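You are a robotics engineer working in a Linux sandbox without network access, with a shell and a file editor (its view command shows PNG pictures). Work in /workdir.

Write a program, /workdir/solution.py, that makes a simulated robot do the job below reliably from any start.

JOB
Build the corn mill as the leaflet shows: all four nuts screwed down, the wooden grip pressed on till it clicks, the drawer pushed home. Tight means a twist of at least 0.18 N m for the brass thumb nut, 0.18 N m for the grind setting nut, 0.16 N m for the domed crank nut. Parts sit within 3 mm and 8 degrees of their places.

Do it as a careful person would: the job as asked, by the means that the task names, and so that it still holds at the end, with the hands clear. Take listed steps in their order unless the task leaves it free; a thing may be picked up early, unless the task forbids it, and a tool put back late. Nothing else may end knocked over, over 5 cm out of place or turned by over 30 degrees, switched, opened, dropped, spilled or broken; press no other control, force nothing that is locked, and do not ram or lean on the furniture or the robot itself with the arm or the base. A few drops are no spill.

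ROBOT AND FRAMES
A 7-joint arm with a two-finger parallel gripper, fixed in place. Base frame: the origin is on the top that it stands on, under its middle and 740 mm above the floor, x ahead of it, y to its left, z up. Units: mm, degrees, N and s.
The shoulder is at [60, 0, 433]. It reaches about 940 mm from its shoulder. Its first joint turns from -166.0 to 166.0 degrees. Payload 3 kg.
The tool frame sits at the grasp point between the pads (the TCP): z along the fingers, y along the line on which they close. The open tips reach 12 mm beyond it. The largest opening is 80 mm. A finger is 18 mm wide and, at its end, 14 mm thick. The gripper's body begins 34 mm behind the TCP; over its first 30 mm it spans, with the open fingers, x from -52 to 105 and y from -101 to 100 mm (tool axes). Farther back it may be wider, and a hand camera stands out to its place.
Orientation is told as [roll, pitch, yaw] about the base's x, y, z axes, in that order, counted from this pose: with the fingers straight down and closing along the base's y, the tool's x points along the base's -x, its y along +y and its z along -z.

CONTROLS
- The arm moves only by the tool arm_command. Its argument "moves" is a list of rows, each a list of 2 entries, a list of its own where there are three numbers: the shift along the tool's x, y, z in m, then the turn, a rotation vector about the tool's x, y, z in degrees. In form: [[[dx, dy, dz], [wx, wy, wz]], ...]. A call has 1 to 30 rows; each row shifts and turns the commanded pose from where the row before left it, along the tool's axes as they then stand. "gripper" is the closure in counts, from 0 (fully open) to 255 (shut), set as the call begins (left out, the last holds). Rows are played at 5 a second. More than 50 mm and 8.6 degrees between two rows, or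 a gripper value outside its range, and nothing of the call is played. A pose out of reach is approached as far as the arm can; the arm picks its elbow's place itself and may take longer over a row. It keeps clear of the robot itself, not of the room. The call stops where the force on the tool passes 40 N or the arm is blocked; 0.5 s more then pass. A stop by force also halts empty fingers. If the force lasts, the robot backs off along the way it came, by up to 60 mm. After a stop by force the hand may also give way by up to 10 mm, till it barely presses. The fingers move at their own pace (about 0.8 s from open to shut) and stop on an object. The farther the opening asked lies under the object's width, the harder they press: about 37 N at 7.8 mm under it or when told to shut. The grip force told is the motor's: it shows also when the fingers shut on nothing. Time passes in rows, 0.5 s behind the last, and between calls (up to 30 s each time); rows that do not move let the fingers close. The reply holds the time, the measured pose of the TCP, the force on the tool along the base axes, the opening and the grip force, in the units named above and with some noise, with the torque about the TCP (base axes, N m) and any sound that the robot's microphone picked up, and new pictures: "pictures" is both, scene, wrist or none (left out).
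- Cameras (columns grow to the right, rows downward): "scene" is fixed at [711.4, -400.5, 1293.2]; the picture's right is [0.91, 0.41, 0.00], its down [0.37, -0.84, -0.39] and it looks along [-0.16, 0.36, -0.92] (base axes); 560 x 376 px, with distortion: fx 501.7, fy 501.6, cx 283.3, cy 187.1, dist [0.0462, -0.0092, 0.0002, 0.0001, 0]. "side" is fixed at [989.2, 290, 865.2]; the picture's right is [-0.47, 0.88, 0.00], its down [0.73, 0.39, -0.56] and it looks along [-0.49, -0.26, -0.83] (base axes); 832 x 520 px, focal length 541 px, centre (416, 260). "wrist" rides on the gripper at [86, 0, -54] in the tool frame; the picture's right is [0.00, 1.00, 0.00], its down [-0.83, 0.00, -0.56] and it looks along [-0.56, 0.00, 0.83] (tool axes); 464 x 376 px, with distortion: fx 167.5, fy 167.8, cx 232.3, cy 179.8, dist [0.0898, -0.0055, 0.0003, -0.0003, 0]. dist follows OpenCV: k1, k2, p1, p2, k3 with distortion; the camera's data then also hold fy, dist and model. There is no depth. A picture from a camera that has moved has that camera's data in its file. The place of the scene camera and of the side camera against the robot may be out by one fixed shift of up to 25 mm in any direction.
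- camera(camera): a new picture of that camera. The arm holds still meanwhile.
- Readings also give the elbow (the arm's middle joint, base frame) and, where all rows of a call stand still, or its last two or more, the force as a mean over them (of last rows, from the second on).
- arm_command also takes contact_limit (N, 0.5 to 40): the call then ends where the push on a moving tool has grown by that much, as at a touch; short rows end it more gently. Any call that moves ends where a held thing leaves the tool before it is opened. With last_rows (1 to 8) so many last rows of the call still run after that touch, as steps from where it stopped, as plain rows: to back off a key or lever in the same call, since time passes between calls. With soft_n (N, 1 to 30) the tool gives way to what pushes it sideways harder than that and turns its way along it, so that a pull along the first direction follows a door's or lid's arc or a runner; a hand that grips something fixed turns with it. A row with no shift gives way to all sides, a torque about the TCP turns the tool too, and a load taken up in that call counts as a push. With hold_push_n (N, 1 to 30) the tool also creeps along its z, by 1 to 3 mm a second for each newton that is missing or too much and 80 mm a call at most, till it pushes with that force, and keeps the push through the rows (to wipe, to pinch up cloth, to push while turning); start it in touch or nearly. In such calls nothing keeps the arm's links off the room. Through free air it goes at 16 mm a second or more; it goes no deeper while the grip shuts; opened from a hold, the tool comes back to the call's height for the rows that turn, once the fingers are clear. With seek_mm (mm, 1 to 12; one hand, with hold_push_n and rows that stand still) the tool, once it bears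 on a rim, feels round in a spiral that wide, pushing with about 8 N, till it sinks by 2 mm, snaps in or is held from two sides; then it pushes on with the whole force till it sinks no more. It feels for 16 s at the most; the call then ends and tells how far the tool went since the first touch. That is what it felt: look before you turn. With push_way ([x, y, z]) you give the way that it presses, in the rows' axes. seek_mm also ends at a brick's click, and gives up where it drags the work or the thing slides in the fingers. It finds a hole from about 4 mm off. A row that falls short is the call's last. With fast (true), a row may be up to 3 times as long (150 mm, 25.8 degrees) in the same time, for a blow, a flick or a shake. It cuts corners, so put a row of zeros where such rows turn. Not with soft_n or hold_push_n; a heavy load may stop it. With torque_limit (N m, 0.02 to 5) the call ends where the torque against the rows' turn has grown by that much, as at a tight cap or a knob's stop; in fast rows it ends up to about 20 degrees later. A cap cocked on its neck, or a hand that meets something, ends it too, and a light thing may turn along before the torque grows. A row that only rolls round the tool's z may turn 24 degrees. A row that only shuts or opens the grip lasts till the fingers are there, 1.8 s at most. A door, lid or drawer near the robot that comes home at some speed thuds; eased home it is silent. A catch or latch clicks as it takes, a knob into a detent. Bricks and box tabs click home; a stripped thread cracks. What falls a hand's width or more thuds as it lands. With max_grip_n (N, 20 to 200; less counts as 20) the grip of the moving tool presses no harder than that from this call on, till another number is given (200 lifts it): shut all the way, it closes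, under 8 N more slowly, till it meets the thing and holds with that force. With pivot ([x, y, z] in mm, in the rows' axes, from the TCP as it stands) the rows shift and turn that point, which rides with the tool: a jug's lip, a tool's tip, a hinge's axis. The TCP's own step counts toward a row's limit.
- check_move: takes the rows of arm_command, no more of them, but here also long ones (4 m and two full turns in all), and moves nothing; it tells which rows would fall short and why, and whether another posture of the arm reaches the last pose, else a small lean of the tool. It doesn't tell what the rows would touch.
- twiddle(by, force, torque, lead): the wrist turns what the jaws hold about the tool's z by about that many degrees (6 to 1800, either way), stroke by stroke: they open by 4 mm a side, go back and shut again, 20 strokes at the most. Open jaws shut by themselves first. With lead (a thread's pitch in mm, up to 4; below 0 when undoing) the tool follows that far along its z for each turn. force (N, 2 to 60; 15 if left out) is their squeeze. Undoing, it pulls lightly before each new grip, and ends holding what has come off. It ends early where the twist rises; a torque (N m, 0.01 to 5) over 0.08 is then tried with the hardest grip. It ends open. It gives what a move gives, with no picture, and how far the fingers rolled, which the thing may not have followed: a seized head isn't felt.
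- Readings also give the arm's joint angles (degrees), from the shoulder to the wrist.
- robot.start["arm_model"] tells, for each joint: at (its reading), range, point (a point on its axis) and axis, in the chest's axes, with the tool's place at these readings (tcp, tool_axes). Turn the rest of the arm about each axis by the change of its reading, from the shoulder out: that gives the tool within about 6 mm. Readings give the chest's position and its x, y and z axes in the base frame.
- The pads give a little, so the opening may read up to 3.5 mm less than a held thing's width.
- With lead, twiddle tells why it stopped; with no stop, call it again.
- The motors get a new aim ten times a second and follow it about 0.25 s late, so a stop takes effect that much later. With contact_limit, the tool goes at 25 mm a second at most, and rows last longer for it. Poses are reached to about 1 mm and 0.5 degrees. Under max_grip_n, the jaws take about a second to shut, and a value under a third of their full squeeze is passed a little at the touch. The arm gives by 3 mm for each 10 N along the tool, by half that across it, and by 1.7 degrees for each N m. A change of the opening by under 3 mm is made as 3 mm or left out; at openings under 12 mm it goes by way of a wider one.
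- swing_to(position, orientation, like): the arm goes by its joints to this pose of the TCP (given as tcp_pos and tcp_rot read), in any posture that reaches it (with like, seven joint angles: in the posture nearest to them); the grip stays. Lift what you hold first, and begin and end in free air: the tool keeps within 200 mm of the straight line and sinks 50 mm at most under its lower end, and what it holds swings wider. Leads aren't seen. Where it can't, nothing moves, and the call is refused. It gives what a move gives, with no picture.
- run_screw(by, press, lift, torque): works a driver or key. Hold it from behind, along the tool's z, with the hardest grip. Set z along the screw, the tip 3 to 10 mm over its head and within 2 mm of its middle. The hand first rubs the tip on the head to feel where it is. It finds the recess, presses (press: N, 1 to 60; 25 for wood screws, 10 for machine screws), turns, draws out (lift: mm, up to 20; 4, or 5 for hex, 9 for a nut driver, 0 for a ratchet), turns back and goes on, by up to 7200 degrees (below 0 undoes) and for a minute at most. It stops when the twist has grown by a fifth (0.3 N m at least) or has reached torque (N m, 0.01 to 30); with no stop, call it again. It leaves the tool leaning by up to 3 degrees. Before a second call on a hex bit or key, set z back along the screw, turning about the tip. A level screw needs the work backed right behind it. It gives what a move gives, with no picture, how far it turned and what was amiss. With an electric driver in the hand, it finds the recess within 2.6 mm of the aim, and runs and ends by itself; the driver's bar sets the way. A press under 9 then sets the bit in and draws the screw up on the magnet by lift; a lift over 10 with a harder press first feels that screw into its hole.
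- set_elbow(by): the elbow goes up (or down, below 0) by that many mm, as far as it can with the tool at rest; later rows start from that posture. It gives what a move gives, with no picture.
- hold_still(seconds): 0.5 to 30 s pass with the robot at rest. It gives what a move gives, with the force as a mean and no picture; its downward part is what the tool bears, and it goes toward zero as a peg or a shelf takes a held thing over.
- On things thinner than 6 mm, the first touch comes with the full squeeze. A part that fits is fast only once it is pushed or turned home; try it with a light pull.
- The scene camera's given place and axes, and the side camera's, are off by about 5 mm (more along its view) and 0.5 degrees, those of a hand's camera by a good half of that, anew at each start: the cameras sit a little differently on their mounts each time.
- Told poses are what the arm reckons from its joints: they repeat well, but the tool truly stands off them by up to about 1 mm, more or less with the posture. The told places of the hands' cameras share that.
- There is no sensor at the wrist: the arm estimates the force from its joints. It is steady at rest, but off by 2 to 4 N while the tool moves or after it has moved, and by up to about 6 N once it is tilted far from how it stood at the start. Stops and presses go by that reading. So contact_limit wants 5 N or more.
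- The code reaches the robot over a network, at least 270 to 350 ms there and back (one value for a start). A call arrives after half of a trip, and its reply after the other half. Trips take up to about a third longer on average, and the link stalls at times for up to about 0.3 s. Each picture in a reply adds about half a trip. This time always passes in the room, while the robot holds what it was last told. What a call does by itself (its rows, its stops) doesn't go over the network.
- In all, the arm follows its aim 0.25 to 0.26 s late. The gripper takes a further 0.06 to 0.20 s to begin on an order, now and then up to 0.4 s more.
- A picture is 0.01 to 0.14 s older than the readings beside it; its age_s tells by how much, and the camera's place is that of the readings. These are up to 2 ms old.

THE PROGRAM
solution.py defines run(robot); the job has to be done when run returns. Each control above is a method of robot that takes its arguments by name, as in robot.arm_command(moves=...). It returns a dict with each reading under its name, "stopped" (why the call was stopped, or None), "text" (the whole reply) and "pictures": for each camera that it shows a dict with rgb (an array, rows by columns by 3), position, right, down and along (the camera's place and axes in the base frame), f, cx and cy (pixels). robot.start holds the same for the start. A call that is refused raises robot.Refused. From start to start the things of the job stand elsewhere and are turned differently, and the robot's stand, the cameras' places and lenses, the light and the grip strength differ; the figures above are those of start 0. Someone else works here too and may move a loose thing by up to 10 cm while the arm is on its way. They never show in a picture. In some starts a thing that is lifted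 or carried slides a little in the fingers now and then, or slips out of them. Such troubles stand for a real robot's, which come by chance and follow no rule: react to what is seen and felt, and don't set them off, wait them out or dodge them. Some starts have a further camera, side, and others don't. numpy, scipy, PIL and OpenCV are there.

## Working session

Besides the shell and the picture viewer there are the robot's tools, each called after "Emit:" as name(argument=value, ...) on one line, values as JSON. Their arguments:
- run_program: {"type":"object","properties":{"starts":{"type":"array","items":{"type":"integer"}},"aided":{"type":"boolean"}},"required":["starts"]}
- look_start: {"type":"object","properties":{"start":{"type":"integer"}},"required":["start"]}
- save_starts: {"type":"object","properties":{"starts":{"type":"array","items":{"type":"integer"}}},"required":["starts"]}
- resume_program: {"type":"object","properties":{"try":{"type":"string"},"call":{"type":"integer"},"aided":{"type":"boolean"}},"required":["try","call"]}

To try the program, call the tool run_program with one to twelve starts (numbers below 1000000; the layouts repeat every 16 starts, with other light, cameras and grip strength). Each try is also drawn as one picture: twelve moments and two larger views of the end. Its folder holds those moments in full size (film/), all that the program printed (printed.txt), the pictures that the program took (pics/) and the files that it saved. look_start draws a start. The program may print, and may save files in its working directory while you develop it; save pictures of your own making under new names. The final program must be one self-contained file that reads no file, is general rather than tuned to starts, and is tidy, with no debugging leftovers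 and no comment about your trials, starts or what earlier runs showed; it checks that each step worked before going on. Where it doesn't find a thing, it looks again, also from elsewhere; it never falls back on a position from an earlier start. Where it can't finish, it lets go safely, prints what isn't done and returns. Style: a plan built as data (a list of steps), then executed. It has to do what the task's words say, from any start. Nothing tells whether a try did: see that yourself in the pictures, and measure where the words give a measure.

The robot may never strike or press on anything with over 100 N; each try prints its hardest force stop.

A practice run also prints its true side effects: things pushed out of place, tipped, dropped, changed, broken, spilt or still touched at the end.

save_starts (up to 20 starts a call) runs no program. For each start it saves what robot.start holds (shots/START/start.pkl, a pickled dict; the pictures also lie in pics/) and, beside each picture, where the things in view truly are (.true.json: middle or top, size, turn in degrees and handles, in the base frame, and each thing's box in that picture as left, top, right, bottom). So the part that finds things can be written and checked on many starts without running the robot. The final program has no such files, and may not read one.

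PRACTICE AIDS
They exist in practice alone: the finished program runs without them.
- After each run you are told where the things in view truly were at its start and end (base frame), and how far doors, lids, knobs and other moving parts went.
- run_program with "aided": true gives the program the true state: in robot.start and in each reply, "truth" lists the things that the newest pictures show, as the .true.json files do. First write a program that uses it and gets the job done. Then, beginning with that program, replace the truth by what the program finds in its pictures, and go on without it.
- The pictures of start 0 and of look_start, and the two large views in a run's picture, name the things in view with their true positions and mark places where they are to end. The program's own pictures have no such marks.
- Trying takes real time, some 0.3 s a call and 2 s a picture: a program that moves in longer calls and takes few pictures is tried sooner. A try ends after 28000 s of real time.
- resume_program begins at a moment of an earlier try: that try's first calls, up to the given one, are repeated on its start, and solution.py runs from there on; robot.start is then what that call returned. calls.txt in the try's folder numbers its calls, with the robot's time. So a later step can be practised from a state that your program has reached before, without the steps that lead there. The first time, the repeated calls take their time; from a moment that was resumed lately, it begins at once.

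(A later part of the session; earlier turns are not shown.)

Emit:
run_program(starts=[0,1,2,3,4,5,6,7,8,9,10,12], aided=true)

```text
start 0: the program ran to its end; ended at 926 s after 354 calls; force stops 0; side effects: none; picture: runs/030_start0/film.png
truly, at the start (base frame, mm): corn mill body middle [528.0, -86.0, 96.0], turned -165.0 degrees; meal drawer middle [835.0, 38.0, 31.0], turned -177.0 degrees; burr spring middle [332.0, -8.0, 16.0], turned -176.0 degrees; ring burr middle [709.0, 55.0, 20.0], turned -177.0 degrees; cone burr middle [341.0, -122.0, 35.0], turned -176.0 degrees; mill hopper middle [787.0, -96.0, 35.0], turned -177.0 degrees; mill crank middle [254.0, 51.0, 32.0], turned -176.0 degrees; brass thumb nut middle [262.0, -13.0, 16.0], turned -176.0 degrees; brass thumb nut middle [193.0, -19.0, 16.0], turned -176.0 degrees; grind setting nut middle [271.0, -118.0, 16.0], turned -176.0 degrees; domed crank nut middle [713.0, -15.0, 19.0], turned -177.0 degrees; wooden crank grip middle [201.0, -123.0, 27.0], turned -176.0 degrees
truly, at the end (base frame, mm): corn mill body middle [528.0, -86.0, 96.0], turned -165.0 degrees; meal drawer middle [835.0, 38.0, 31.0], turned -177.0 degrees; burr spring middle [528.0, -91.0, 88.0], turned -148.0 degrees; ring burr middle [709.0, 55.0, 20.0], turned -177.0 degrees; cone burr middle [529.0, -91.0, 123.0], turned -162.0 degrees; mill hopper middle [528.0, -90.0, 125.0], turned -165.0 degrees; mill crank middle [254.0, 51.0, 32.0], turned -176.0 degrees; brass thumb nut middle [449.0, -112.0, 123.0], turned -5.0 degrees; brass thumb nut middle [609.0, -70.0, 123.0], turned 147.0 degrees; grind setting nut middle [529.0, -91.0, 166.0], turned 59.0 degrees; domed crank nut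 middle [713.0, -15.0, 19.0], turned -177.0 degrees; wooden crank grip middle [200.0, -123.0, 27.0], turned -176.0 degrees; corn mill leaflet middle [580.0, -315.0, 133.0], turned 180.0 degrees; mill crank board middle [265.0, -48.0, 9.0], turned -176.0 degrees

start 1: the program ran to its end; ended at 1023 s after 370 calls; force stops 1, the hardest at 40 N; side effects: none; picture: runs/030_start1/film.png
truly, at the start (base frame, mm): corn mill body middle [603.0, -89.0, 96.0], turned -169.0 degrees; meal drawer middle [919.0, 18.0, 31.0], turned -180.0 degrees; burr spring middle [415.0, 3.0, 16.0], turned -179.0 degrees; ring burr middle [794.0, 40.0, 20.0], turned -180.0 degrees; cone burr middle [418.0, -111.0, 35.0], turned -179.0 degrees; mill hopper middle [864.0, -114.0, 35.0], turned -180.0 degrees; mill crank middle [340.0, 67.0, 32.0], turned -179.0 degrees; brass thumb nut middle [345.0, 2.0, 16.0], turned -179.0 degrees; brass thumb nut middle [275.0, 0.0, 16.0], turned -179.0 degrees; grind setting nut middle [348.0, -103.0, 16.0], turned -179.0 degrees; domed crank nut middle [794.0, -30.0, 19.0], turned -180.0 degrees; wooden crank grip middle [278.0, -105.0, 27.0], turned -179.0 degrees; corn mill leaflet middle [567.0, -315.0, 133.0], turned -178.0 degrees; green hose middle [127.0, -303.0, 12.0]; green hose plug middle [142.0, -165.0, 16.0], turned -75.0 degrees; green hose plug middle [104.0, -166.0, 16.0], turned -98.0 degrees
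truly, at the end (base frame, mm): corn mill body middle [603.0, -88.0, 96.0], turned -169.0 degrees; meal drawer middle [919.0, 18.0, 31.0], turned -180.0 degrees; burr spring middle [603.0, -94.0, 88.0], turned -162.0 degrees; ring burr middle [794.0, 40.0, 20.0], turned -180.0 degrees; cone burr middle [603.0, -94.0, 123.0], turned -175.0 degrees; mill hopper middle [603.0, -93.0, 125.0], turned -169.0 degrees; mill crank middle [340.0, 67.0, 32.0], turned -179.0 degrees; brass thumb nut middle [522.0, -109.0, 123.0], turned -168.0 degrees; brass thumb nut middle [717.0, -77.0, 8.0], turned -168.0 degrees; grind setting nut middle [348.0, -103.0, 16.0], turned -179.0 degrees; domed crank nut middle [794.0, -30.0, 19.0], turned -180.0 degrees; wooden crank grip middle [278.0, -105.0, 27.0], turned -179.0 degrees; corn mill leaflet middle [567.0, -315.0, 133.0], turned -178.0 degrees; mill crank board middle [346.0, -33.0, 9.0], turned -179.0 degrees
Not done: set the second thumb nut on its stud; se

start 2: the program ran to its end; ended at 319 s after 126 calls; force stops 0; side effects: none; picture: runs/030_start2/film.png
truly, at the start (base frame, mm): corn mill body middle [223.0, -488.0, 96.0], turned 138.0 degrees; meal drawer middle [539.0, -621.0, 31.0], turned 141.0 degrees; burr spring middle [191.0, -274.0, 16.0], turned 133.0 degrees; ring burr middle [457.0, -524.0, 20.0], turned 141.0 degrees; cone burr middle [107.0, -352.0, 35.0], turned 133.0 degrees; mill hopper middle [413.0, -689.0, 35.0], turned 141.0 degrees; mill crank middle [188.0, -175.0, 32.0], turned 133.0 degrees; brass thumb nut middle [143.0, -222.0, 16.0], turned 133.0 degrees; brass thumb nut middle [95.0, -171.0, 16.0], turned 133.0 degrees; grind setting nut middle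 [66.0, -294.0, 16.0], turned 133.0 degrees; domed crank nut middle [412.0, -579.0, 19.0], turned 141.0 degrees; wooden crank grip middle [19.0, -243.0, 27.0], turned 133.0 degrees; mill crank board middle [118.0, -246.0, 9.0], turned 133.0 degrees; corn mill leaflet middle [88.0, -655.0, 133.0], turned 133.0 degrees
truly, at the end (base frame, mm): corn mill body middle [223.0, -488.0, 96.0], turned 138.0 degrees; meal drawer middle [539.0, -621.0, 31.0], turned 141.0 degrees; burr spring middle [219.0, -491.0, 88.0], turned 115.0 degrees; ring burr middle [457.0, -524.0, 20.0], turned 141.0 degrees; cone burr middle [79.0, -467.0, 13.0], turned 150.0 degrees; mill hopper middle [413.0, -689.0, 35.0], turned 141.0 degrees; mill crank middle [188.0, -175.0, 32.0], turned 133.0 degrees; brass thumb nut middle [143.0, -222.0, 16.0], turned 133.0 degrees; brass thumb nut middle [95.0, -171.0, 16.0], turned 133.0 degrees; grind setting nut middle [66.0, -294.0, 16.0], turned 133.0 degrees; domed crank nut middle [412.0, -579.0, 19.0], turned 141.0 degrees; wooden crank grip middle [19.0, -243.0, 27.0], turned 133.0 degrees; corn mill leaflet middle [88.0, -655.0, 133.0], turned 133.0 degrees; mill crank board middle [118.0, -246.0, 9.0], turned 133.0 degrees
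Not done: put the cone burr on the spindle; put th

start 3: the program ran to its end; ended at 2617 s after 912 calls; force stops 0; side effects: none; picture: runs/030_start3/film.png
truly, at the start (base frame, mm): corn mill body middle [211.0, -475.0, 96.0], turned 132.0 degrees; meal drawer middle [547.0, -658.0, 31.0], turned 119.0 degrees; burr spring middle [196.0, -267.0, 16.0], turned 134.0 degrees; ring burr middle [507.0, -537.0, 20.0], turned 119.0 degrees; cone burr middle [113.0, -347.0, 35.0], turned 134.0 degrees; mill hopper middle [405.0, -674.0, 35.0], turned 119.0 degrees; mill crank middle [193.0, -169.0, 32.0], turned 134.0 degrees; brass thumb nut middle [148.0, -217.0, 16.0], turned 134.0 degrees; brass thumb nut middle [100.0, -166.0, 16.0], turned 134.0 degrees; grind setting nut middle [72.0, -289.0, 16.0], turned 134.0 degrees; domed crank nut middle [446.0, -571.0, 19.0], turned 119.0 degrees; wooden crank grip middle [23.0, -238.0, 27.0], turned 134.0 degrees; mill crank board middle [122.0, -241.0, 9.0], turned 134.0 degrees; corn mill leaflet middle [103.0, -660.0, 133.0], turned 135.0 degrees
truly, at the end (base frame, mm): corn mill body middle [211.0, -475.0, 96.0], turned 132.0 degrees; meal drawer middle [547.0, -658.0, 31.0], turned 119.0 degrees; burr spring middle [208.0, -479.0, 88.0], turned 144.0 degrees; ring burr middle [507.0, -537.0, 20.0], turned 119.0 degrees; cone burr middle [208.0, -479.0, 123.0], turned 149.0 degrees; mill hopper middle [208.0, -479.0, 125.0], turned 132.0 degrees; mill crank middle [193.0, -169.0, 32.0], turned 134.0 degrees; brass thumb nut middle [152.0, -417.0, 123.0], turned 116.0 degrees; brass thumb nut middle [263.0, -540.0, 123.0], turned 147.0 degrees; grind setting nut middle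 [192.0, -458.0, 128.0], turned -175.0 degrees; domed crank nut middle [446.0, -571.0, 19.0], turned 119.0 degrees; wooden crank grip middle [23.0, -238.0, 27.0], turned 134.0 degrees; corn mill leaflet middle [103.0, -660.0, 133.0], turned 135.0 degrees; mill crank board middle [122.0, -241.0, 9.0], turned 134.0 degrees
Not done: set the grind nut on the spindle

start 4: the program ran to its end; ended at 2196 s after 729 calls; force stops 0; side effects: none; picture: runs/030_start4/film.png
truly, at the start (base frame, mm): corn mill body middle [575.0, -122.0, 96.0], turned -175.0 degrees; meal drawer middle [895.0, -40.0, 31.0], turned 177.0 degrees; burr spring middle [389.0, -35.0, 16.0], turned 178.0 degrees; ring burr middle [772.0, -10.0, 20.0], turned 177.0 degrees; cone burr middle [386.0, -150.0, 35.0], turned 178.0 degrees; mill hopper middle [833.0, -169.0, 35.0], turned 177.0 degrees; mill crank middle [318.0, 32.0, 32.0], turned 178.0 degrees; brass thumb nut middle [319.0, -33.0, 16.0], turned 178.0 degrees; brass thumb nut middle [249.0, -31.0, 16.0], turned 178.0 degrees; grind setting nut middle [316.0, -138.0, 16.0], turned 178.0 degrees; domed crank nut middle [768.0, -80.0, 19.0], turned 177.0 degrees; wooden crank grip middle [246.0, -136.0, 27.0], turned 178.0 degrees; mill crank board middle [318.0, -68.0, 9.0], turned 178.0 degrees; corn mill leaflet middle [615.0, -380.0, 133.0], turned -179.0 degrees
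truly, at the end (base frame, mm): corn mill body middle [575.0, -122.0, 96.0], turned -175.0 degrees; meal drawer middle [895.0, -40.0, 31.0], turned 177.0 degrees; burr spring middle [576.0, -127.0, 88.0], turned -165.0 degrees; ring burr middle [772.0, -10.0, 20.0], turned 177.0 degrees; cone burr middle [575.0, -127.0, 123.0], turned -180.0 degrees; mill hopper middle [576.0, -127.0, 125.0], turned -175.0 degrees; mill crank middle [580.0, -180.0, 175.0], turned -85.0 degrees; brass thumb nut middle [493.0, -135.0, 123.0], turned -177.0 degrees; brass thumb nut middle [658.0, -120.0, 123.0], turned 62.0 degrees; grind setting nut middle [576.0, -127.0, 157.0], turned -164.0 degrees; domed crank nut middle [688.0, -117.0, 11.0], turned 151.0 degrees; wooden crank grip middle [246.0, -136.0, 27.0], turned 178.0 degrees; corn mill leaflet middle [615.0, -380.0, 133.0], turned -179.0 degrees; mill crank board middle [318.0, -68.0, 9.0], turned 178.0 degrees
Not done: set the domed nut on the spindle

start 5: the program ran to its end; ended at 2451 s after 798 calls; force stops 0; side effects: none; picture: runs/030_start5/film.png
truly, at the start (base frame, mm): corn mill body middle [574.0, -125.0, 96.0], turned -177.0 degrees; meal drawer middle [907.0, 13.0, 31.0], turned -177.0 degrees; burr spring middle [412.0, -17.0, 16.0], turned 180.0 degrees; ring burr middle [781.0, 30.0, 20.0], turned -177.0 degrees; cone burr middle [412.0, -132.0, 35.0], turned 180.0 degrees; mill hopper middle [859.0, -121.0, 35.0], turned -177.0 degrees; mill crank middle [339.0, 49.0, 32.0], turned 180.0 degrees; brass thumb nut middle [342.0, -16.0, 16.0], turned 180.0 degrees; brass thumb nut middle [272.0, -16.0, 16.0], turned 180.0 degrees; grind setting nut middle [342.0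, -121.0, 16.0], turned 180.0 degrees; domed crank nut middle [785.0, -40.0, 19.0], turned -177.0 degrees; wooden crank grip middle [272.0, -121.0, 27.0], turned 180.0 degrees; mill crank board middle [342.0, -51.0, 9.0], turned 180.0 degrees; corn mill leaflet middle [549.0, -349.0, 133.0], turned 180.0 degrees
truly, at the end (base frame, mm): corn mill body middle [574.0, -126.0, 96.0], turned -177.0 degrees; meal drawer middle [907.0, 13.0, 31.0], turned -177.0 degrees; burr spring middle [574.0, -131.0, 88.0], turned -148.0 degrees; ring burr middle [781.0, 30.0, 20.0], turned -177.0 degrees; cone burr middle [574.0, -131.0, 123.0], turned 177.0 degrees; mill hopper middle [575.0, -131.0, 125.0], turned -177.0 degrees; mill crank middle [577.0, -183.0, 175.0], turned -87.0 degrees; brass thumb nut middle [491.0, -135.0, 123.0], turned -178.0 degrees; brass thumb nut middle [657.0, -126.0, 123.0], turned -147.0 degrees; grind setting nut middle [574.0, -131.0, 157.0], turned 159.0 degrees; domed crank nut middle [634.0, -116.0, 92.0], turned -1.0 degrees; wooden crank grip middle [272.0, -121.0, 27.0], turned 180.0 degrees; corn mill leaflet middle [549.0, -349.0, 133.0], turned 180.0 degrees; mill hopper board middle [856.0, -52.0, 7.0], turned -177.0 degrees
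Not done: set the domed nut on the spindle

start 6: the program ran to its end; ended at 1553 s after 552 calls; force stops 0; side effects: none; picture: runs/030_start6/film.png
truly, at the start (base frame, mm): corn mill body middle [584.0, -112.0, 96.0], turned -174.0 degrees; meal drawer middle [896.0, 14.0, 31.0], turned -180.0 degrees; burr spring middle [397.0, -17.0, 16.0], turned -180.0 degrees; ring burr middle [771.0, 36.0, 20.0], turned -180.0 degrees; cone burr middle [397.0, -132.0, 35.0], turned -180.0 degrees; mill hopper middle [842.0, -118.0, 35.0], turned -180.0 degrees; mill crank middle [323.0, 48.0, 32.0], turned -180.0 degrees; brass thumb nut middle [327.0, -17.0, 16.0], turned -180.0 degrees; brass thumb nut middle [257.0, -18.0, 16.0], turned -180.0 degrees; grind setting nut middle [327.0, -122.0, 16.0], turned -180.0 degrees; domed crank nut middle [772.0, -34.0, 19.0], turned -180.0 degrees; wooden crank grip middle [257.0, -123.0, 27.0], turned -180.0 degrees
truly, at the end (base frame, mm): corn mill body middle [583.0, -112.0, 96.0], turned -174.0 degrees; meal drawer middle [896.0, 14.0, 31.0], turned -180.0 degrees; burr spring middle [583.0, -117.0, 88.0], turned -166.0 degrees; ring burr middle [771.0, 36.0, 20.0], turned -180.0 degrees; cone burr middle [583.0, -117.0, 123.0], turned -175.0 degrees; mill hopper middle [583.0, -117.0, 125.0], turned -174.0 degrees; mill crank middle [589.0, -170.0, 176.0], turned -84.0 degrees; brass thumb nut middle [501.0, -125.0, 123.0], turned -174.0 degrees; brass thumb nut middle [666.0, -109.0, 123.0], turned 35.0 degrees; grind setting nut middle [584.0, -117.0, 157.0], turned -45.0 degrees; domed crank nut middle [772.0, -34.0, 19.0], turned -180.0 degrees; wooden crank grip middle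 [257.0, -123.0, 27.0], turned -179.0 degrees; corn mill leaflet middle [544.0, -362.0, 133.0], turned -176.0 degrees; mill crank board middle [327.0, -52.0, 9.0], turned -180.0 degrees; mill hopper board middle [842.0, -48.0, 7.0], turned -180.0 degrees

start 7: the program ran to its end; ended at 1552 s after 568 calls; force stops 0; side effects: none; picture: runs/030_start7/film.png
truly, at the start (base frame, mm): corn mill body middle [589.0, -146.0, 96.0], turned -178.0 degrees; meal drawer middle [918.0, -19.0, 31.0], turned 176.0 degrees; burr spring middle [412.0, -26.0, 16.0], turned 179.0 degrees; ring burr middle [795.0, 13.0, 20.0], turned 176.0 degrees; cone burr middle [410.0, -140.0, 35.0], turned 179.0 degrees; mill hopper middle [854.0, -146.0, 35.0], turned 176.0 degrees; mill crank middle [340.0, 41.0, 32.0], turned 179.0 degrees; brass thumb nut middle [342.0, -24.0, 16.0], turned 179.0 degrees; brass thumb nut middle [272.0, -22.0, 16.0], turned 179.0 degrees; grind setting nut middle [340.0, -129.0, 16.0], turned 179.0 degrees; domed crank nut middle [790.0, -57.0, 19.0], turned 176.0 degrees; wooden crank grip middle [270.0, -127.0, 27.0], turned 179.0 degrees; corn mill leaflet middle [631.0, -376.0, 133.0], turned -178.0 degrees; mill crank board middle [342.0, -59.0, 9.0], turned 179.0 degrees; green hose plug middle [131.0, -180.0, 16.0], turned -77.0 degrees; green hose middle [110.0, -318.0, 12.0]
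truly, at the end (base frame, mm): corn mill body middle [589.0, -146.0, 96.0], turned -178.0 degrees; meal drawer middle [918.0, -19.0, 31.0], turned 176.0 degrees; burr spring middle [589.0, -150.0, 88.0], turned 116.0 degrees; ring burr middle [715.0, -153.0, 17.0], turned 121.0 degrees; cone burr middle [410.0, -140.0, 35.0], turned 179.0 degrees; mill hopper middle [854.0, -146.0, 35.0], turned 176.0 degrees; mill crank middle [340.0, 41.0, 32.0], turned 179.0 degrees; brass thumb nut middle [342.0, -24.0, 16.0], turned 179.0 degrees; brass thumb nut middle [272.0, -22.0, 16.0], turned 179.0 degrees; grind setting nut middle [340.0, -129.0, 16.0], turned 179.0 degrees; domed crank nut middle [790.0, -57.0, 19.0], turned 176.0 degrees; wooden crank grip middle [270.0, -127.0, 27.0], turned 179.0 degrees; corn mill leaflet middle [631.0, -376.0, 133.0], turned -178.0 degrees; mill crank board middle [342.0, -59.0, 9.0], turned 179.0 degrees
Not done: put the ring burr in its socket; put the

start 8: the program ran to its end; ended at 1269 s after 441 calls; force stops 0; side effects: none; picture: runs/030_start8/film.png
truly, at the start (base frame, mm): corn mill body middle [579.0, -91.0, 96.0], turned -179.0 degrees; meal drawer middle [885.0, 31.0, 31.0], turned -176.0 degrees; burr spring middle [397.0, -7.0, 16.0], turned -176.0 degrees; ring burr middle [759.0, 46.0, 20.0], turned -176.0 degrees; cone burr middle [404.0, -122.0, 35.0], turned -176.0 degrees; mill hopper middle [839.0, -104.0, 35.0], turned -176.0 degrees; mill crank middle [319.0, 53.0, 32.0], turned -176.0 degrees; brass thumb nut middle [327.0, -11.0, 16.0], turned -176.0 degrees; brass thumb nut middle [257.0, -16.0, 16.0], turned -176.0 degrees; grind setting nut middle [333.0,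 -116.0, 16.0], turned -176.0 degrees; domed crank nut middle [764.0, -23.0, 19.0], turned -176.0 degrees; wooden crank grip middle [264.0, -121.0, 27.0], turned -176.0 degrees; corn mill leaflet middle [562.0, -343.0, 133.0], turned -178.0 degrees; mill crank board middle [329.0, -46.0, 9.0], turned -176.0 degrees; green hose plug middle [129.0, -185.0, 16.0], turned -72.0 degrees; green hose middle [120.0, -324.0, 12.0]
truly, at the end (base frame, mm): corn mill body middle [579.0, -91.0, 96.0], turned -179.0 degrees; meal drawer middle [885.0, 31.0, 31.0], turned -176.0 degrees; burr spring middle [579.0, -95.0, 88.0], turned -172.0 degrees; ring burr middle [759.0, 46.0, 20.0], turned -176.0 degrees; cone burr middle [579.0, -96.0, 123.0], turned -175.0 degrees; mill hopper middle [578.0, -95.0, 125.0], turned -178.0 degrees; mill crank middle [319.0, 53.0, 32.0], turned -176.0 degrees; brass thumb nut middle [496.0, -98.0, 123.0], turned -165.0 degrees; brass thumb nut middle [662.0, -93.0, 123.0], turned 139.0 degrees; grind setting nut middle [579.0, -96.0, 166.0], turned 160.0 degrees; domed crank nut middle [764.0, -23.0, 19.0], turned -176.0 degrees; wooden crank grip middle [264.0, -121.0, 27.0], turned -176.0 degrees; corn mill leaflet middle [562.0, -343.0, 133.0], turned -178.0 degrees; mill crank board middle [329.0, -46.0, 9.0], turned -176.0 degrees

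start 9: the program ran to its end; ended at 523 s after 184 calls; force stops 0; side effects: none; picture: runs/030_start9/film.png
truly, at the start (base frame, mm): corn mill body middle [582.0, -116.0, 96.0], turned -171.0 degrees; meal drawer middle [910.0, -29.0, 31.0], turned 176.0 degrees; burr spring middle [411.0, -22.0, 16.0], turned 179.0 degrees; ring burr middle [787.0, 3.0, 20.0], turned 176.0 degrees; cone burr middle [410.0, -137.0, 35.0], turned 179.0 degrees; mill hopper middle [846.0, -157.0, 35.0], turned 176.0 degrees; mill crank middle [339.0, 44.0, 32.0], turned 179.0 degrees; brass thumb nut middle [341.0, -21.0, 16.0], turned 179.0 degrees; brass thumb nut middle [271.0, -20.0, 16.0], turned 179.0 degrees; grind setting nut middle [340.0, -126.0, 16.0], turned 179.0 degrees; domed crank nut middle [782.0, -67.0, 19.0], turned 176.0 degrees; wooden crank grip middle [270.0, -125.0, 27.0], turned 179.0 degrees; corn mill leaflet middle [556.0, -363.0, 133.0], turned 174.0 degrees; mill crank board middle [341.0, -56.0, 9.0], turned 179.0 degrees
truly, at the end (base frame, mm): corn mill body middle [582.0, -116.0, 96.0], turned -171.0 degrees; meal drawer middle [910.0, -29.0, 31.0], turned 176.0 degrees; burr spring middle [568.0, -117.0, 88.0], turned -95.0 degrees; ring burr middle [787.0, 3.0, 20.0], turned 176.0 degrees; cone burr middle [410.0, -137.0, 35.0], turned 179.0 degrees; mill hopper middle [846.0, -157.0, 35.0], turned 176.0 degrees; mill crank middle [339.0, 44.0, 32.0], turned 179.0 degrees; brass thumb nut middle [341.0, -21.0, 16.0], turned 179.0 degrees; brass thumb nut middle [271.0, -20.0, 16.0], turned 179.0 degrees; grind setting nut middle [340.0, -126.0, 16.0], turned 179.0 degrees; domed crank nut middle [782.0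, -67.0, 19.0], turned 176.0 degrees; wooden crank grip middle [270.0, -125.0, 27.0], turned 179.0 degrees; corn mill leaflet middle [556.0, -363.0, 133.0], turned 174.0 degrees; mill hopper board middle [851.0, -87.0, 7.0], turned 176.0 degrees
Not done: put the spring on the spindle; put the c

start 10: the program ran to its end; ended at 961 s after 383 calls; force stops 0; side effects: none; picture: runs/030_start10/film.png
truly, at the start (base frame, mm): corn mill body middle [266.0, -453.0, 96.0], turned 119.0 degrees; meal drawer middle [580.0, -606.0, 31.0], turned 132.0 degrees; burr spring middle [201.0, -259.0, 16.0], turned 135.0 degrees; ring burr middle [514.0, -497.0, 20.0], turned 132.0 degrees; cone burr middle [120.0, -341.0, 35.0], turned 135.0 degrees; mill hopper middle [446.0, -653.0, 35.0], turned 132.0 degrees; mill crank middle [195.0, -161.0, 32.0], turned 135.0 degrees; brass thumb nut middle [151.0, -210.0, 16.0], turned 135.0 degrees; brass thumb nut middle [102.0, -160.0, 16.0], turned 135.0 degrees; grind setting nut middle [77.0, -284.0, 16.0], turned 135.0 degrees; domed crank nut middle [462.0, -544.0, 19.0], turned 132.0 degrees; wooden crank grip middle [28.0, -235.0, 27.0], turned 135.0 degrees; mill crank board middle [127.0, -235.0, 9.0], turned 135.0 degrees; mill hopper board middle [498.0, -606.0, 7.0], turned 132.0 degrees; corn mill leaflet middle [130.0, -685.0, 133.0], turned 137.0 degrees
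truly, at the end (base frame, mm): corn mill body middle [266.0, -452.0, 96.0], turned 119.0 degrees; meal drawer middle [580.0, -606.0, 31.0], turned 132.0 degrees; burr spring middle [262.0, -454.0, 88.0], turned 133.0 degrees; ring burr middle [514.0, -497.0, 20.0], turned 132.0 degrees; cone burr middle [261.0, -454.0, 123.0], turned 148.0 degrees; mill hopper middle [262.0, -454.0, 125.0], turned 119.0 degrees; mill crank middle [217.0, -479.0, 182.0], turned -151.0 degrees; brass thumb nut middle [221.0, -382.0, 123.0], turned 134.0 degrees; brass thumb nut middle [302.0, -527.0, 123.0], turned -136.0 degrees; grind setting nut middle [262.0, -455.0, 157.0], turned 174.0 degrees; domed crank nut middle [262.0, -455.0, 189.0], turned 61.0 degrees; wooden crank grip middle [170.0, -505.0, 199.0], turned 74.0 degrees; corn mill leaflet middle [130.0, -685.0, 133.0], turned 137.0 degrees; mill crank board middle [127.0, -235.0, 9.0], turned 135.0 degrees

start 12: the program ran to its end; ended at 1965 s after 696 calls; force stops 0; side effects: mill ring on the floor; picture: runs/030_start12/film.png
truly, at the start (base frame, mm): corn mill body middle [262.0, -520.0, 96.0], turned 147.0 degrees; meal drawer middle [552.0, -688.0, 31.0], turned 131.0 degrees; burr spring middle [205.0, -327.0, 16.0], turned 132.0 degrees; ring burr middle [488.0, -578.0, 20.0], turned 131.0 degrees; cone burr middle [119.0, -403.0, 35.0], turned 132.0 degrees; mill hopper middle [417.0, -733.0, 35.0], turned 131.0 degrees; mill crank middle [205.0, -229.0, 32.0], turned 132.0 degrees; brass thumb nut middle [158.0, -274.0, 16.0], turned 132.0 degrees; brass thumb nut middle [112.0, -222.0, 16.0], turned 132.0 degrees; grind setting nut middle [80.0, -344.0, 16.0], turned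 132.0 degrees; domed crank nut middle [435.0, -624.0, 19.0], turned 131.0 degrees; wooden crank grip middle [33.0, -292.0, 27.0], turned 132.0 degrees; green hose middle [-215.0, -304.0, 12.0]; corn mill leaflet middle [112.0, -713.0, 133.0], turned 127.0 degrees
truly, at the end (base frame, mm): corn mill body middle [263.0, -520.0, 96.0], turned 147.0 degrees; meal drawer middle [552.0, -688.0, 31.0], turned 131.0 degrees; burr spring middle [260.0, -525.0, 88.0], turned 125.0 degrees; ring burr middle [974.0, -464.0, -728.0], turned -129.0 degrees; cone burr middle [119.0, -403.0, 35.0], turned 132.0 degrees; mill hopper middle [417.0, -733.0, 35.0], turned 131.0 degrees; mill crank middle [205.0, -229.0, 32.0], turned 132.0 degrees; brass thumb nut middle [158.0, -274.0, 16.0], turned 132.0 degrees; brass thumb nut middle [112.0, -222.0, 16.0], turned 132.0 degrees; grind setting nut middle [80.0, -344.0, 16.0], turned 132.0 degrees; domed crank nut middle [435.0, -624.0, 19.0], turned 131.0 degrees; wooden crank grip middle [33.0, -292.0, 27.0], turned 132.0 degrees; corn mill leaflet middle [112.0, -713.0, 133.0], turned 127.0 degrees; mill crank board middle [132.0, -298.0, 9.0], turned 132.0 degrees
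Not done: put the ring burr in its socket; put the
```

```bash
cd /workdir && ls && cat dev/p.sh dev/k.sh && ls runs 2>/dev/null | tail -15
```

```text
dev
pics
runs
shots
solution.py
src
start0
#!/bin/bash
for r in /workdir/runs/$1_*; do echo "${r##*start}: $(grep -E '^(PRINT|DROPPED|SHIFTED|Traceback)' $r/log.txt | sed -E 's/^PRINT [^:]*: (the )?//; s/\(stopped in row [0-9]+: /(/; s/; the commanded.*//; s/\.0//g' | cut -c1-${2:-62} | uniq -c | sed -E 's/^ *1 //; s/^ +//' | tr '\n' '|')"; done
#!/bin/bash
# k.sh run step [width] : key lines of one step
awk -v s="== $2 " '/^== /{p=index($0,s)==1} p' /workdir/runs/$1/log.txt | grep -E '^(make out|rummage|hold|sight|held|in hand|slid|lower|seat|PRINT|DROPPED|mill anew|     > stopped)|contact_limit|gripper=255|seek' | sed -E 's/np.float64//g; s/; the commanded pose.*//; s/the force on the tool changed by as much as was asked/contact/; s/\.0([],) ])/\1/g; s/ M-?[0-9.]+ / /; s/ j7 .*//; s/^PRINT [^:]*:/PRINT/; s/ t[0-9]+ / /' | cut -c1-${3:-150}
029_start509
029_start510
029_start511
030_start0
030_start1
030_start10
030_start12
030_start2
030_start3
030_start4
030_start5
030_start6
030_start7
030_start8
030_start9
```

```bash
cd /workdir && cat src/h_job.py
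```

```text
# ---------------------------------------------------------------- handling parts

def easiest_first(options):
    return sorted(options, key=lambda option: option[0])


def spread_out(options, count=16):
    """The first options whose holds differ from each other by 10 degrees or more."""
    kept = []
    for option in options:
        if all(np.linalg.norm(untwist(inverse(other[1].tool) @ option[1].tool)[3:]) > 10 for other in kept):
            kept.append(option)
        if len(kept) == count:
            break
    return kept


class Job:
    """The robot at its work: takes parts, brings them to the mill and lets them go.

    A target is the pose at which a part is to be let go, in the mill's frame."""

    def __init__(self, robot):
        self.arm = Arm(robot)
        self.bench = Bench(self.arm)
        self.part = self.hold = self.held = self.source = None

    def on_mill(self, place):
        return self.bench.mill.place @ place

    def from_mill(self, place):
        return inverse(self.bench.mill.place) @ place

    def tool_for(self, target):
        return self.on_mill(target) @ inverse(self.held)

    def held_place(self):
        return self.from_mill(self.arm.tool @ self.held)

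    def is_holding(self):
        return self.part is not None and self.arm.opening > 0.5 * self.hold.width

    def fitted_at(self, step):
        parts = [part for part in self.bench.parts if part.kind is step.kind and part.fitted]
        return min(parts, key=lambda part: gap(part.place, self.on_mill(step.seat)))

    def ways_to_seat(self, part, step, fall):
        """(cost, hold, target) options with room for the hand, both where the part lies and at its seat."""
        round_part, round_seat = (self.bench.cloud(place, part) for place in (part.place, self.on_mill(step.seat)))
        options, falls = [], {}
        for hold in HOLDS[part.kind]:
            grasp, ways = hold.grasp(part.place), []
            for turn in np.arange(0, 360, part.kind.period or 30) if can_enter(grasp, hold.opening, round_part) else ():
                seat = step.seat @ pose(yaw=turn)
                tool = self.on_mill(seat) @ hold.tool
                key = (tool.round(1) + 0.0).tobytes()
                if key not in falls:
                    falls[key] = way_out(tool, hold.opening, round_seat, UP)
                if falls[key] <= fall:
                    cost = strain(grasp) + strain(tool) + step.fall_cost * falls[key]
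                    ways.append((cost, hold, raised(seat, falls[key])))
            options += easiest_first(ways)[:2]
        return options

    def ways_to_bare_spot(self, part, holds):
        """(cost, hold, target) options that bring a part to a bare spot by one of the holds."""
        shape, points, options = part.kind.shape, self.bench.cloud(part.place, part, reach=FAR), []
        standing = points[points[:, 2] > BOARD]
        fitting = ((cost, hold, slant) for cost, hold, slant in easiest_first(holds)
                   if can_enter(hold.grasp(part.place), hold.opening, points, hold.margin))
        for cost, hold, slant in spread_out(fitting):
            tools = sorted((spot @ pose(yaw=yaw) @ slant for spot in self.bench.spots for yaw in range(0, 360, 45)),
                           key=strain)
            free = (tool for tool in tools if shape.way_out(tool @ inverse(hold.tool), standing, UP, 8) == 0
                    and can_enter(tool, hold.opening, points))
            options += [(cost + strain(tool), hold, self.from_mill(tool @ inverse(hold.tool)))
                        for tool in islice(free, 3)]
        return options

    def misses_like(self, grasp):
        return sum(gap(grasp, miss) < 15 and abs(grasp[:3, 1] @ miss[:3, 1]) > 0.8 for miss in self.bench.misses)

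    def choose(self, part, options):
        """The hold and the target of the easiest option within the arm's reach, if need be with no room to spare."""
        arm, points, barred = self.arm, self.bench.cloud(part.place, part, reach=FAR), set()
        options = [(cost + 80 * misses, hold, target) for cost, hold, target in options
                   if (misses := self.misses_like(hold.grasp(part.place))) < 2]
        for spare, (cost, hold, target) in product((14, 0), easiest_first(options)):
            grasp, end = hold.grasp(part.place), self.on_mill(target) @ hold.tool
            near, inwards = backed(grasp, STAND_OFF), pose(*-spare * unit(grasp[:2, 3]))
            lift = [grasp, raised(grasp, 18), raised(backed(grasp, STAND_OFF / 2), 9), near]
            way_in = route(arm.aim, near), [backed(grasp, -4), lift[1], *(inwards @ lift), near]
            if (hold, spare) in barred or not arm.reaches(*way_in):
                barred.add((hold, spare))
                continue
            if arm.reaches(*way_in, carry_path(near, end, hold.opening, part.kind, inverse(hold.tool), points), [end]):
                note("hold", len(options), len(barred), round(cost), to_polar(grasp).round(), hold.cant, "to", to_polar(end).round(), show(target))
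                return hold, target
        return None

    def take(self, part, hold):
        arm, bench = self.arm, self.bench
        part.views = part.views[:3 * part.stray]
        for go, way in ((arm.travel, STAND_OFF), (arm.go, 32)):
            go(backed(hold.grasp(part.place), way), gripper=closure(hold.opening))
            if not bench.sight(part):
                bench.misses += [hold.grasp(part.place)] * part.stray
                raise part.lose("is no longer where it was")
        if part.stray and not part.kind.period:
            _, place = bench.make_out(part)
            if abs(lean(place) - lean(part.place)) > 30:
                part.place, part.views = place, part.views[::-1]
                raise Trouble(f"the {part.kind.name} lies otherwise than it seemed to")
        grasp = hold.grasp(part.place)
        arm.line(grasp, 4, rest=1, contact_limit=8)
        short_by = np.linalg.norm(arm.tool[:3, 3] - grasp[:3, 3])
        is_round_it = short_by < (10 if part.stray else 4)
        if is_round_it:
            arm.jaws(0)
        if not is_round_it or abs(arm.opening - hold.width) > hold.give or arm.opening < 1:
            arm.jaws(hold.opening)
            bench.misses += [grasp] * (2 if short_by > 5 and part.kind in CORES else 1)
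            raise part.lose("did not come between the jaws")
        self.part, self.hold, arm.snapped = part, replace(hold, width=arm.opening), False
        self.held = inverse(arm.tool @ pose(roll=-hold.cant)) @ part.place
        self.held[1, 3] = inverse(hold.tool)[1, 3]
        self.source = arm.tool @ self.held
        note("held", arm.opening, change(inverse(hold.tool), self.held))
        is_free_above = way_out(grasp, hold.opening, bench.cloud(grasp, part), UP) < 5
        if is_free_above:
            arm.line(raised(arm.aim, 18), 6, rest=1)
        if not is_free_above or part.kind.foot(part.place) < CARRY_HEIGHT:
            arm.line(backed(grasp, STAND_OFF), 15, rest=1)

    def fetch(self, step):
        """Takes a part for the step, after standing it up where it lies badly; returns its target."""
        for fall in [step.fall] + 5 * [step.fall + step.fall_at_need]:
            part = self.bench.loose(step.kind)
            self.arm.unwind()
            is_on_pin = gap(part.place, self.on_mill(step.seat)) < 12
            is_ready = lean(part.place) < (50 if part.kind.period >= 180 or is_on_pin else 8)
            choice = is_ready and self.choose(part, self.ways_to_seat(part, step, fall))
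            if choice:
                self.take(part, choice[0])
                return choice[1]
            for holds in (tip_holds(part), rough_holds(part, heading(self.bench.mill.place))):
                choice = choice or (part.kind in CORES and self.choose(part, self.ways_to_bare_spot(part, holds)))
            if choice:
                self.take(part, choice[0])
                self.set_down(choice[1])
            elif fall == step.fall + step.fall_at_need:
                break
        self.bench.misses.append(part.middle)
        raise part.lose("lies where the hand cannot get at it")

    def carry(self, target, past=None):
        """Brings the held part to just over the target, if need be past a given spot."""
        arm, part = self.arm, self.part
        points, past = self.bench.cloud(part.place, part, reach=FAR), past and self.on_mill(pose(*past))
        path = carry_path(arm.aim, self.tool_for(target), self.hold.opening, part.kind, self.held, points, past)
        if self.bench.doubts_mill and arm.aim[2, 3] > 120:
            path = route(arm.aim, path[-1])
        probe(self, path)
        if self.is_holding() and not arm.follow(path + path[-1:]) and not arm.reply["stopped"]:
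            arm.unwind(anyway=True)
            arm.travel(path[-1])
        arm.aim = arm.tool
        if gap(arm.tool, path[-1]) > 10:
            raise Trouble(f"the {part.kind.name} {'did not get there' if self.is_holding() else 'slipped out'}")

    def sight_held(self):
        """Measures the mill, and how the part sits in the fingers, which it may have slid down in."""
        part, kind = self.part, self.part.kind
        part.place = self.arm.tool @ self.held
        view = self.bench.look()
        slack = kind.slack(2, 2, 3, 2) if kind.period >= 180 else kind.slack(0.3, 2, 0, 0.3)
        support, place = fits_along([view], kind.shape, part.place, -UP, slack)[0]
        note("in hand", round(support, 2), change(part.place, place), versus(part), versus(Part(part.kind, place)))
        if support > 0.35:
            part.place, self.held = place, inverse(self.arm.tool) @ place
        self.bench.sight_mill(view, turn=0)

    def align(self, target, hides_mill=False):
        """Brings the held part right over the target, at the height that the hand has."""
        self.sight_held()
        if self.bench.doubts_mill and not hides_mill:
            raise Trouble("the mill is no longer where it was")
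        tool = self.tool_for(target)
        self.arm.move(line_path(self.arm.aim, raised(tool, self.arm.aim[2, 3] - tool[2, 3]), 4, 2))

    def lower(self, height):
        """Lowers the held part till it bears or has that height; tells whether it has."""
        if self.is_holding():
            self.arm.line(raised(self.arm.aim, min(height - self.held_place()[2, 3], 0)), 2, contact_limit=6)
        note("lower", show(self.held_place()), versus(Part(self.part.kind, self.arm.tool @ self.held)))
        return self.held_place()[2, 3] < height + 3 or not self.is_holding()

    def let_go(self):
        arm, part, self.part = self.arm, self.part, None
        part.place, part.views = arm.tool @ self.held, []
        arm.jaws(self.hold.opening)
        arm.go(backed(arm.aim, STAND_OFF), tolerance=40)
        return part

    def set_down(self, target):
        """Sets the held part down, to be looked at and taken anew."""
        self.carry(target)
        tool = self.tool_for(target)
        self.arm.go(raised(tool, 20))
        self.arm.line(tool, 2, contact_limit=6)
        part = self.let_go()
        part.lost = part.stray = True

    def recover(self):
        """Frees the hand after trouble, and brings it up clear of everything."""
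        arm = self.arm
        arm.follow([arm.aim] * 3)
        if self.is_holding():
            self.set_down(self.from_mill(self.source))
        elif self.part is not None:
            part, self.part = self.part, None
            part.place, part.lost, part.stray = part.kind.upright(arm.tool @ self.held, BOARD), True, True
        elif arm.tool[2, 3] < CLEAR_HEIGHT:
            arm.line(backed(arm.aim, STAND_OFF), 5, contact_limit=15)
        arm.come_up()
        arm.unwind()
        if self.bench.mill:
            self.bench.look_over(np.eye(4))

    def withdraw(self):
        """Leaves the hand empty and well above the work; a part still in it is first lowered till it bears."""
        if self.is_holding():
            self.lower(0)
            self.let_go()
        self.arm.come_up()
        self.arm.go(raised(self.arm.aim, 60), tolerance=FAR)

    def sits(self, part, seat, axis=UP, least=0.33, within=3.0):
        """Looks at a part on the mill, in doubt from more sides; tells whether it is all the way on its seat."""
        bench = self.bench
        part.place = self.on_mill(seat)
        views = [bench.look_over(seat)]
        part.place = self.on_mill(seat)
        shape, others, direction = part.kind.shape, bench.others(part), bench.mill.place[:3, :3] @ axis
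        slack = np.r_[0.5 + 1.5 * np.abs(axis @ seat[:3, :3]), 1, 1, 1 if part.kind.period else 0]
        for needed in (0.45, least):
            for support, place in fits_along(views, shape, part.place, direction, slack, others):
                note("seat", part.kind.name, round(support, 2), change(part.place, place), versus(part), round(agreement(views, shape, place, others), 2))
                is_there = support > needed and agreement(views, shape, place, others) > 0.08
                if is_there and part.is_near(place, within, 7):
                    return True
            if len(views) == 1:
                views += bench.close_views(part)
        return False

    def finds_seated(self, step):
        """Whether the step's part, which went astray, is found right on its seat."""
        part = self.bench.loose(step.kind)
        part.fitted = part.is_near(self.on_mill(step.seat), step.within + 1, 7 + step.sag)
        return part.fitted
```

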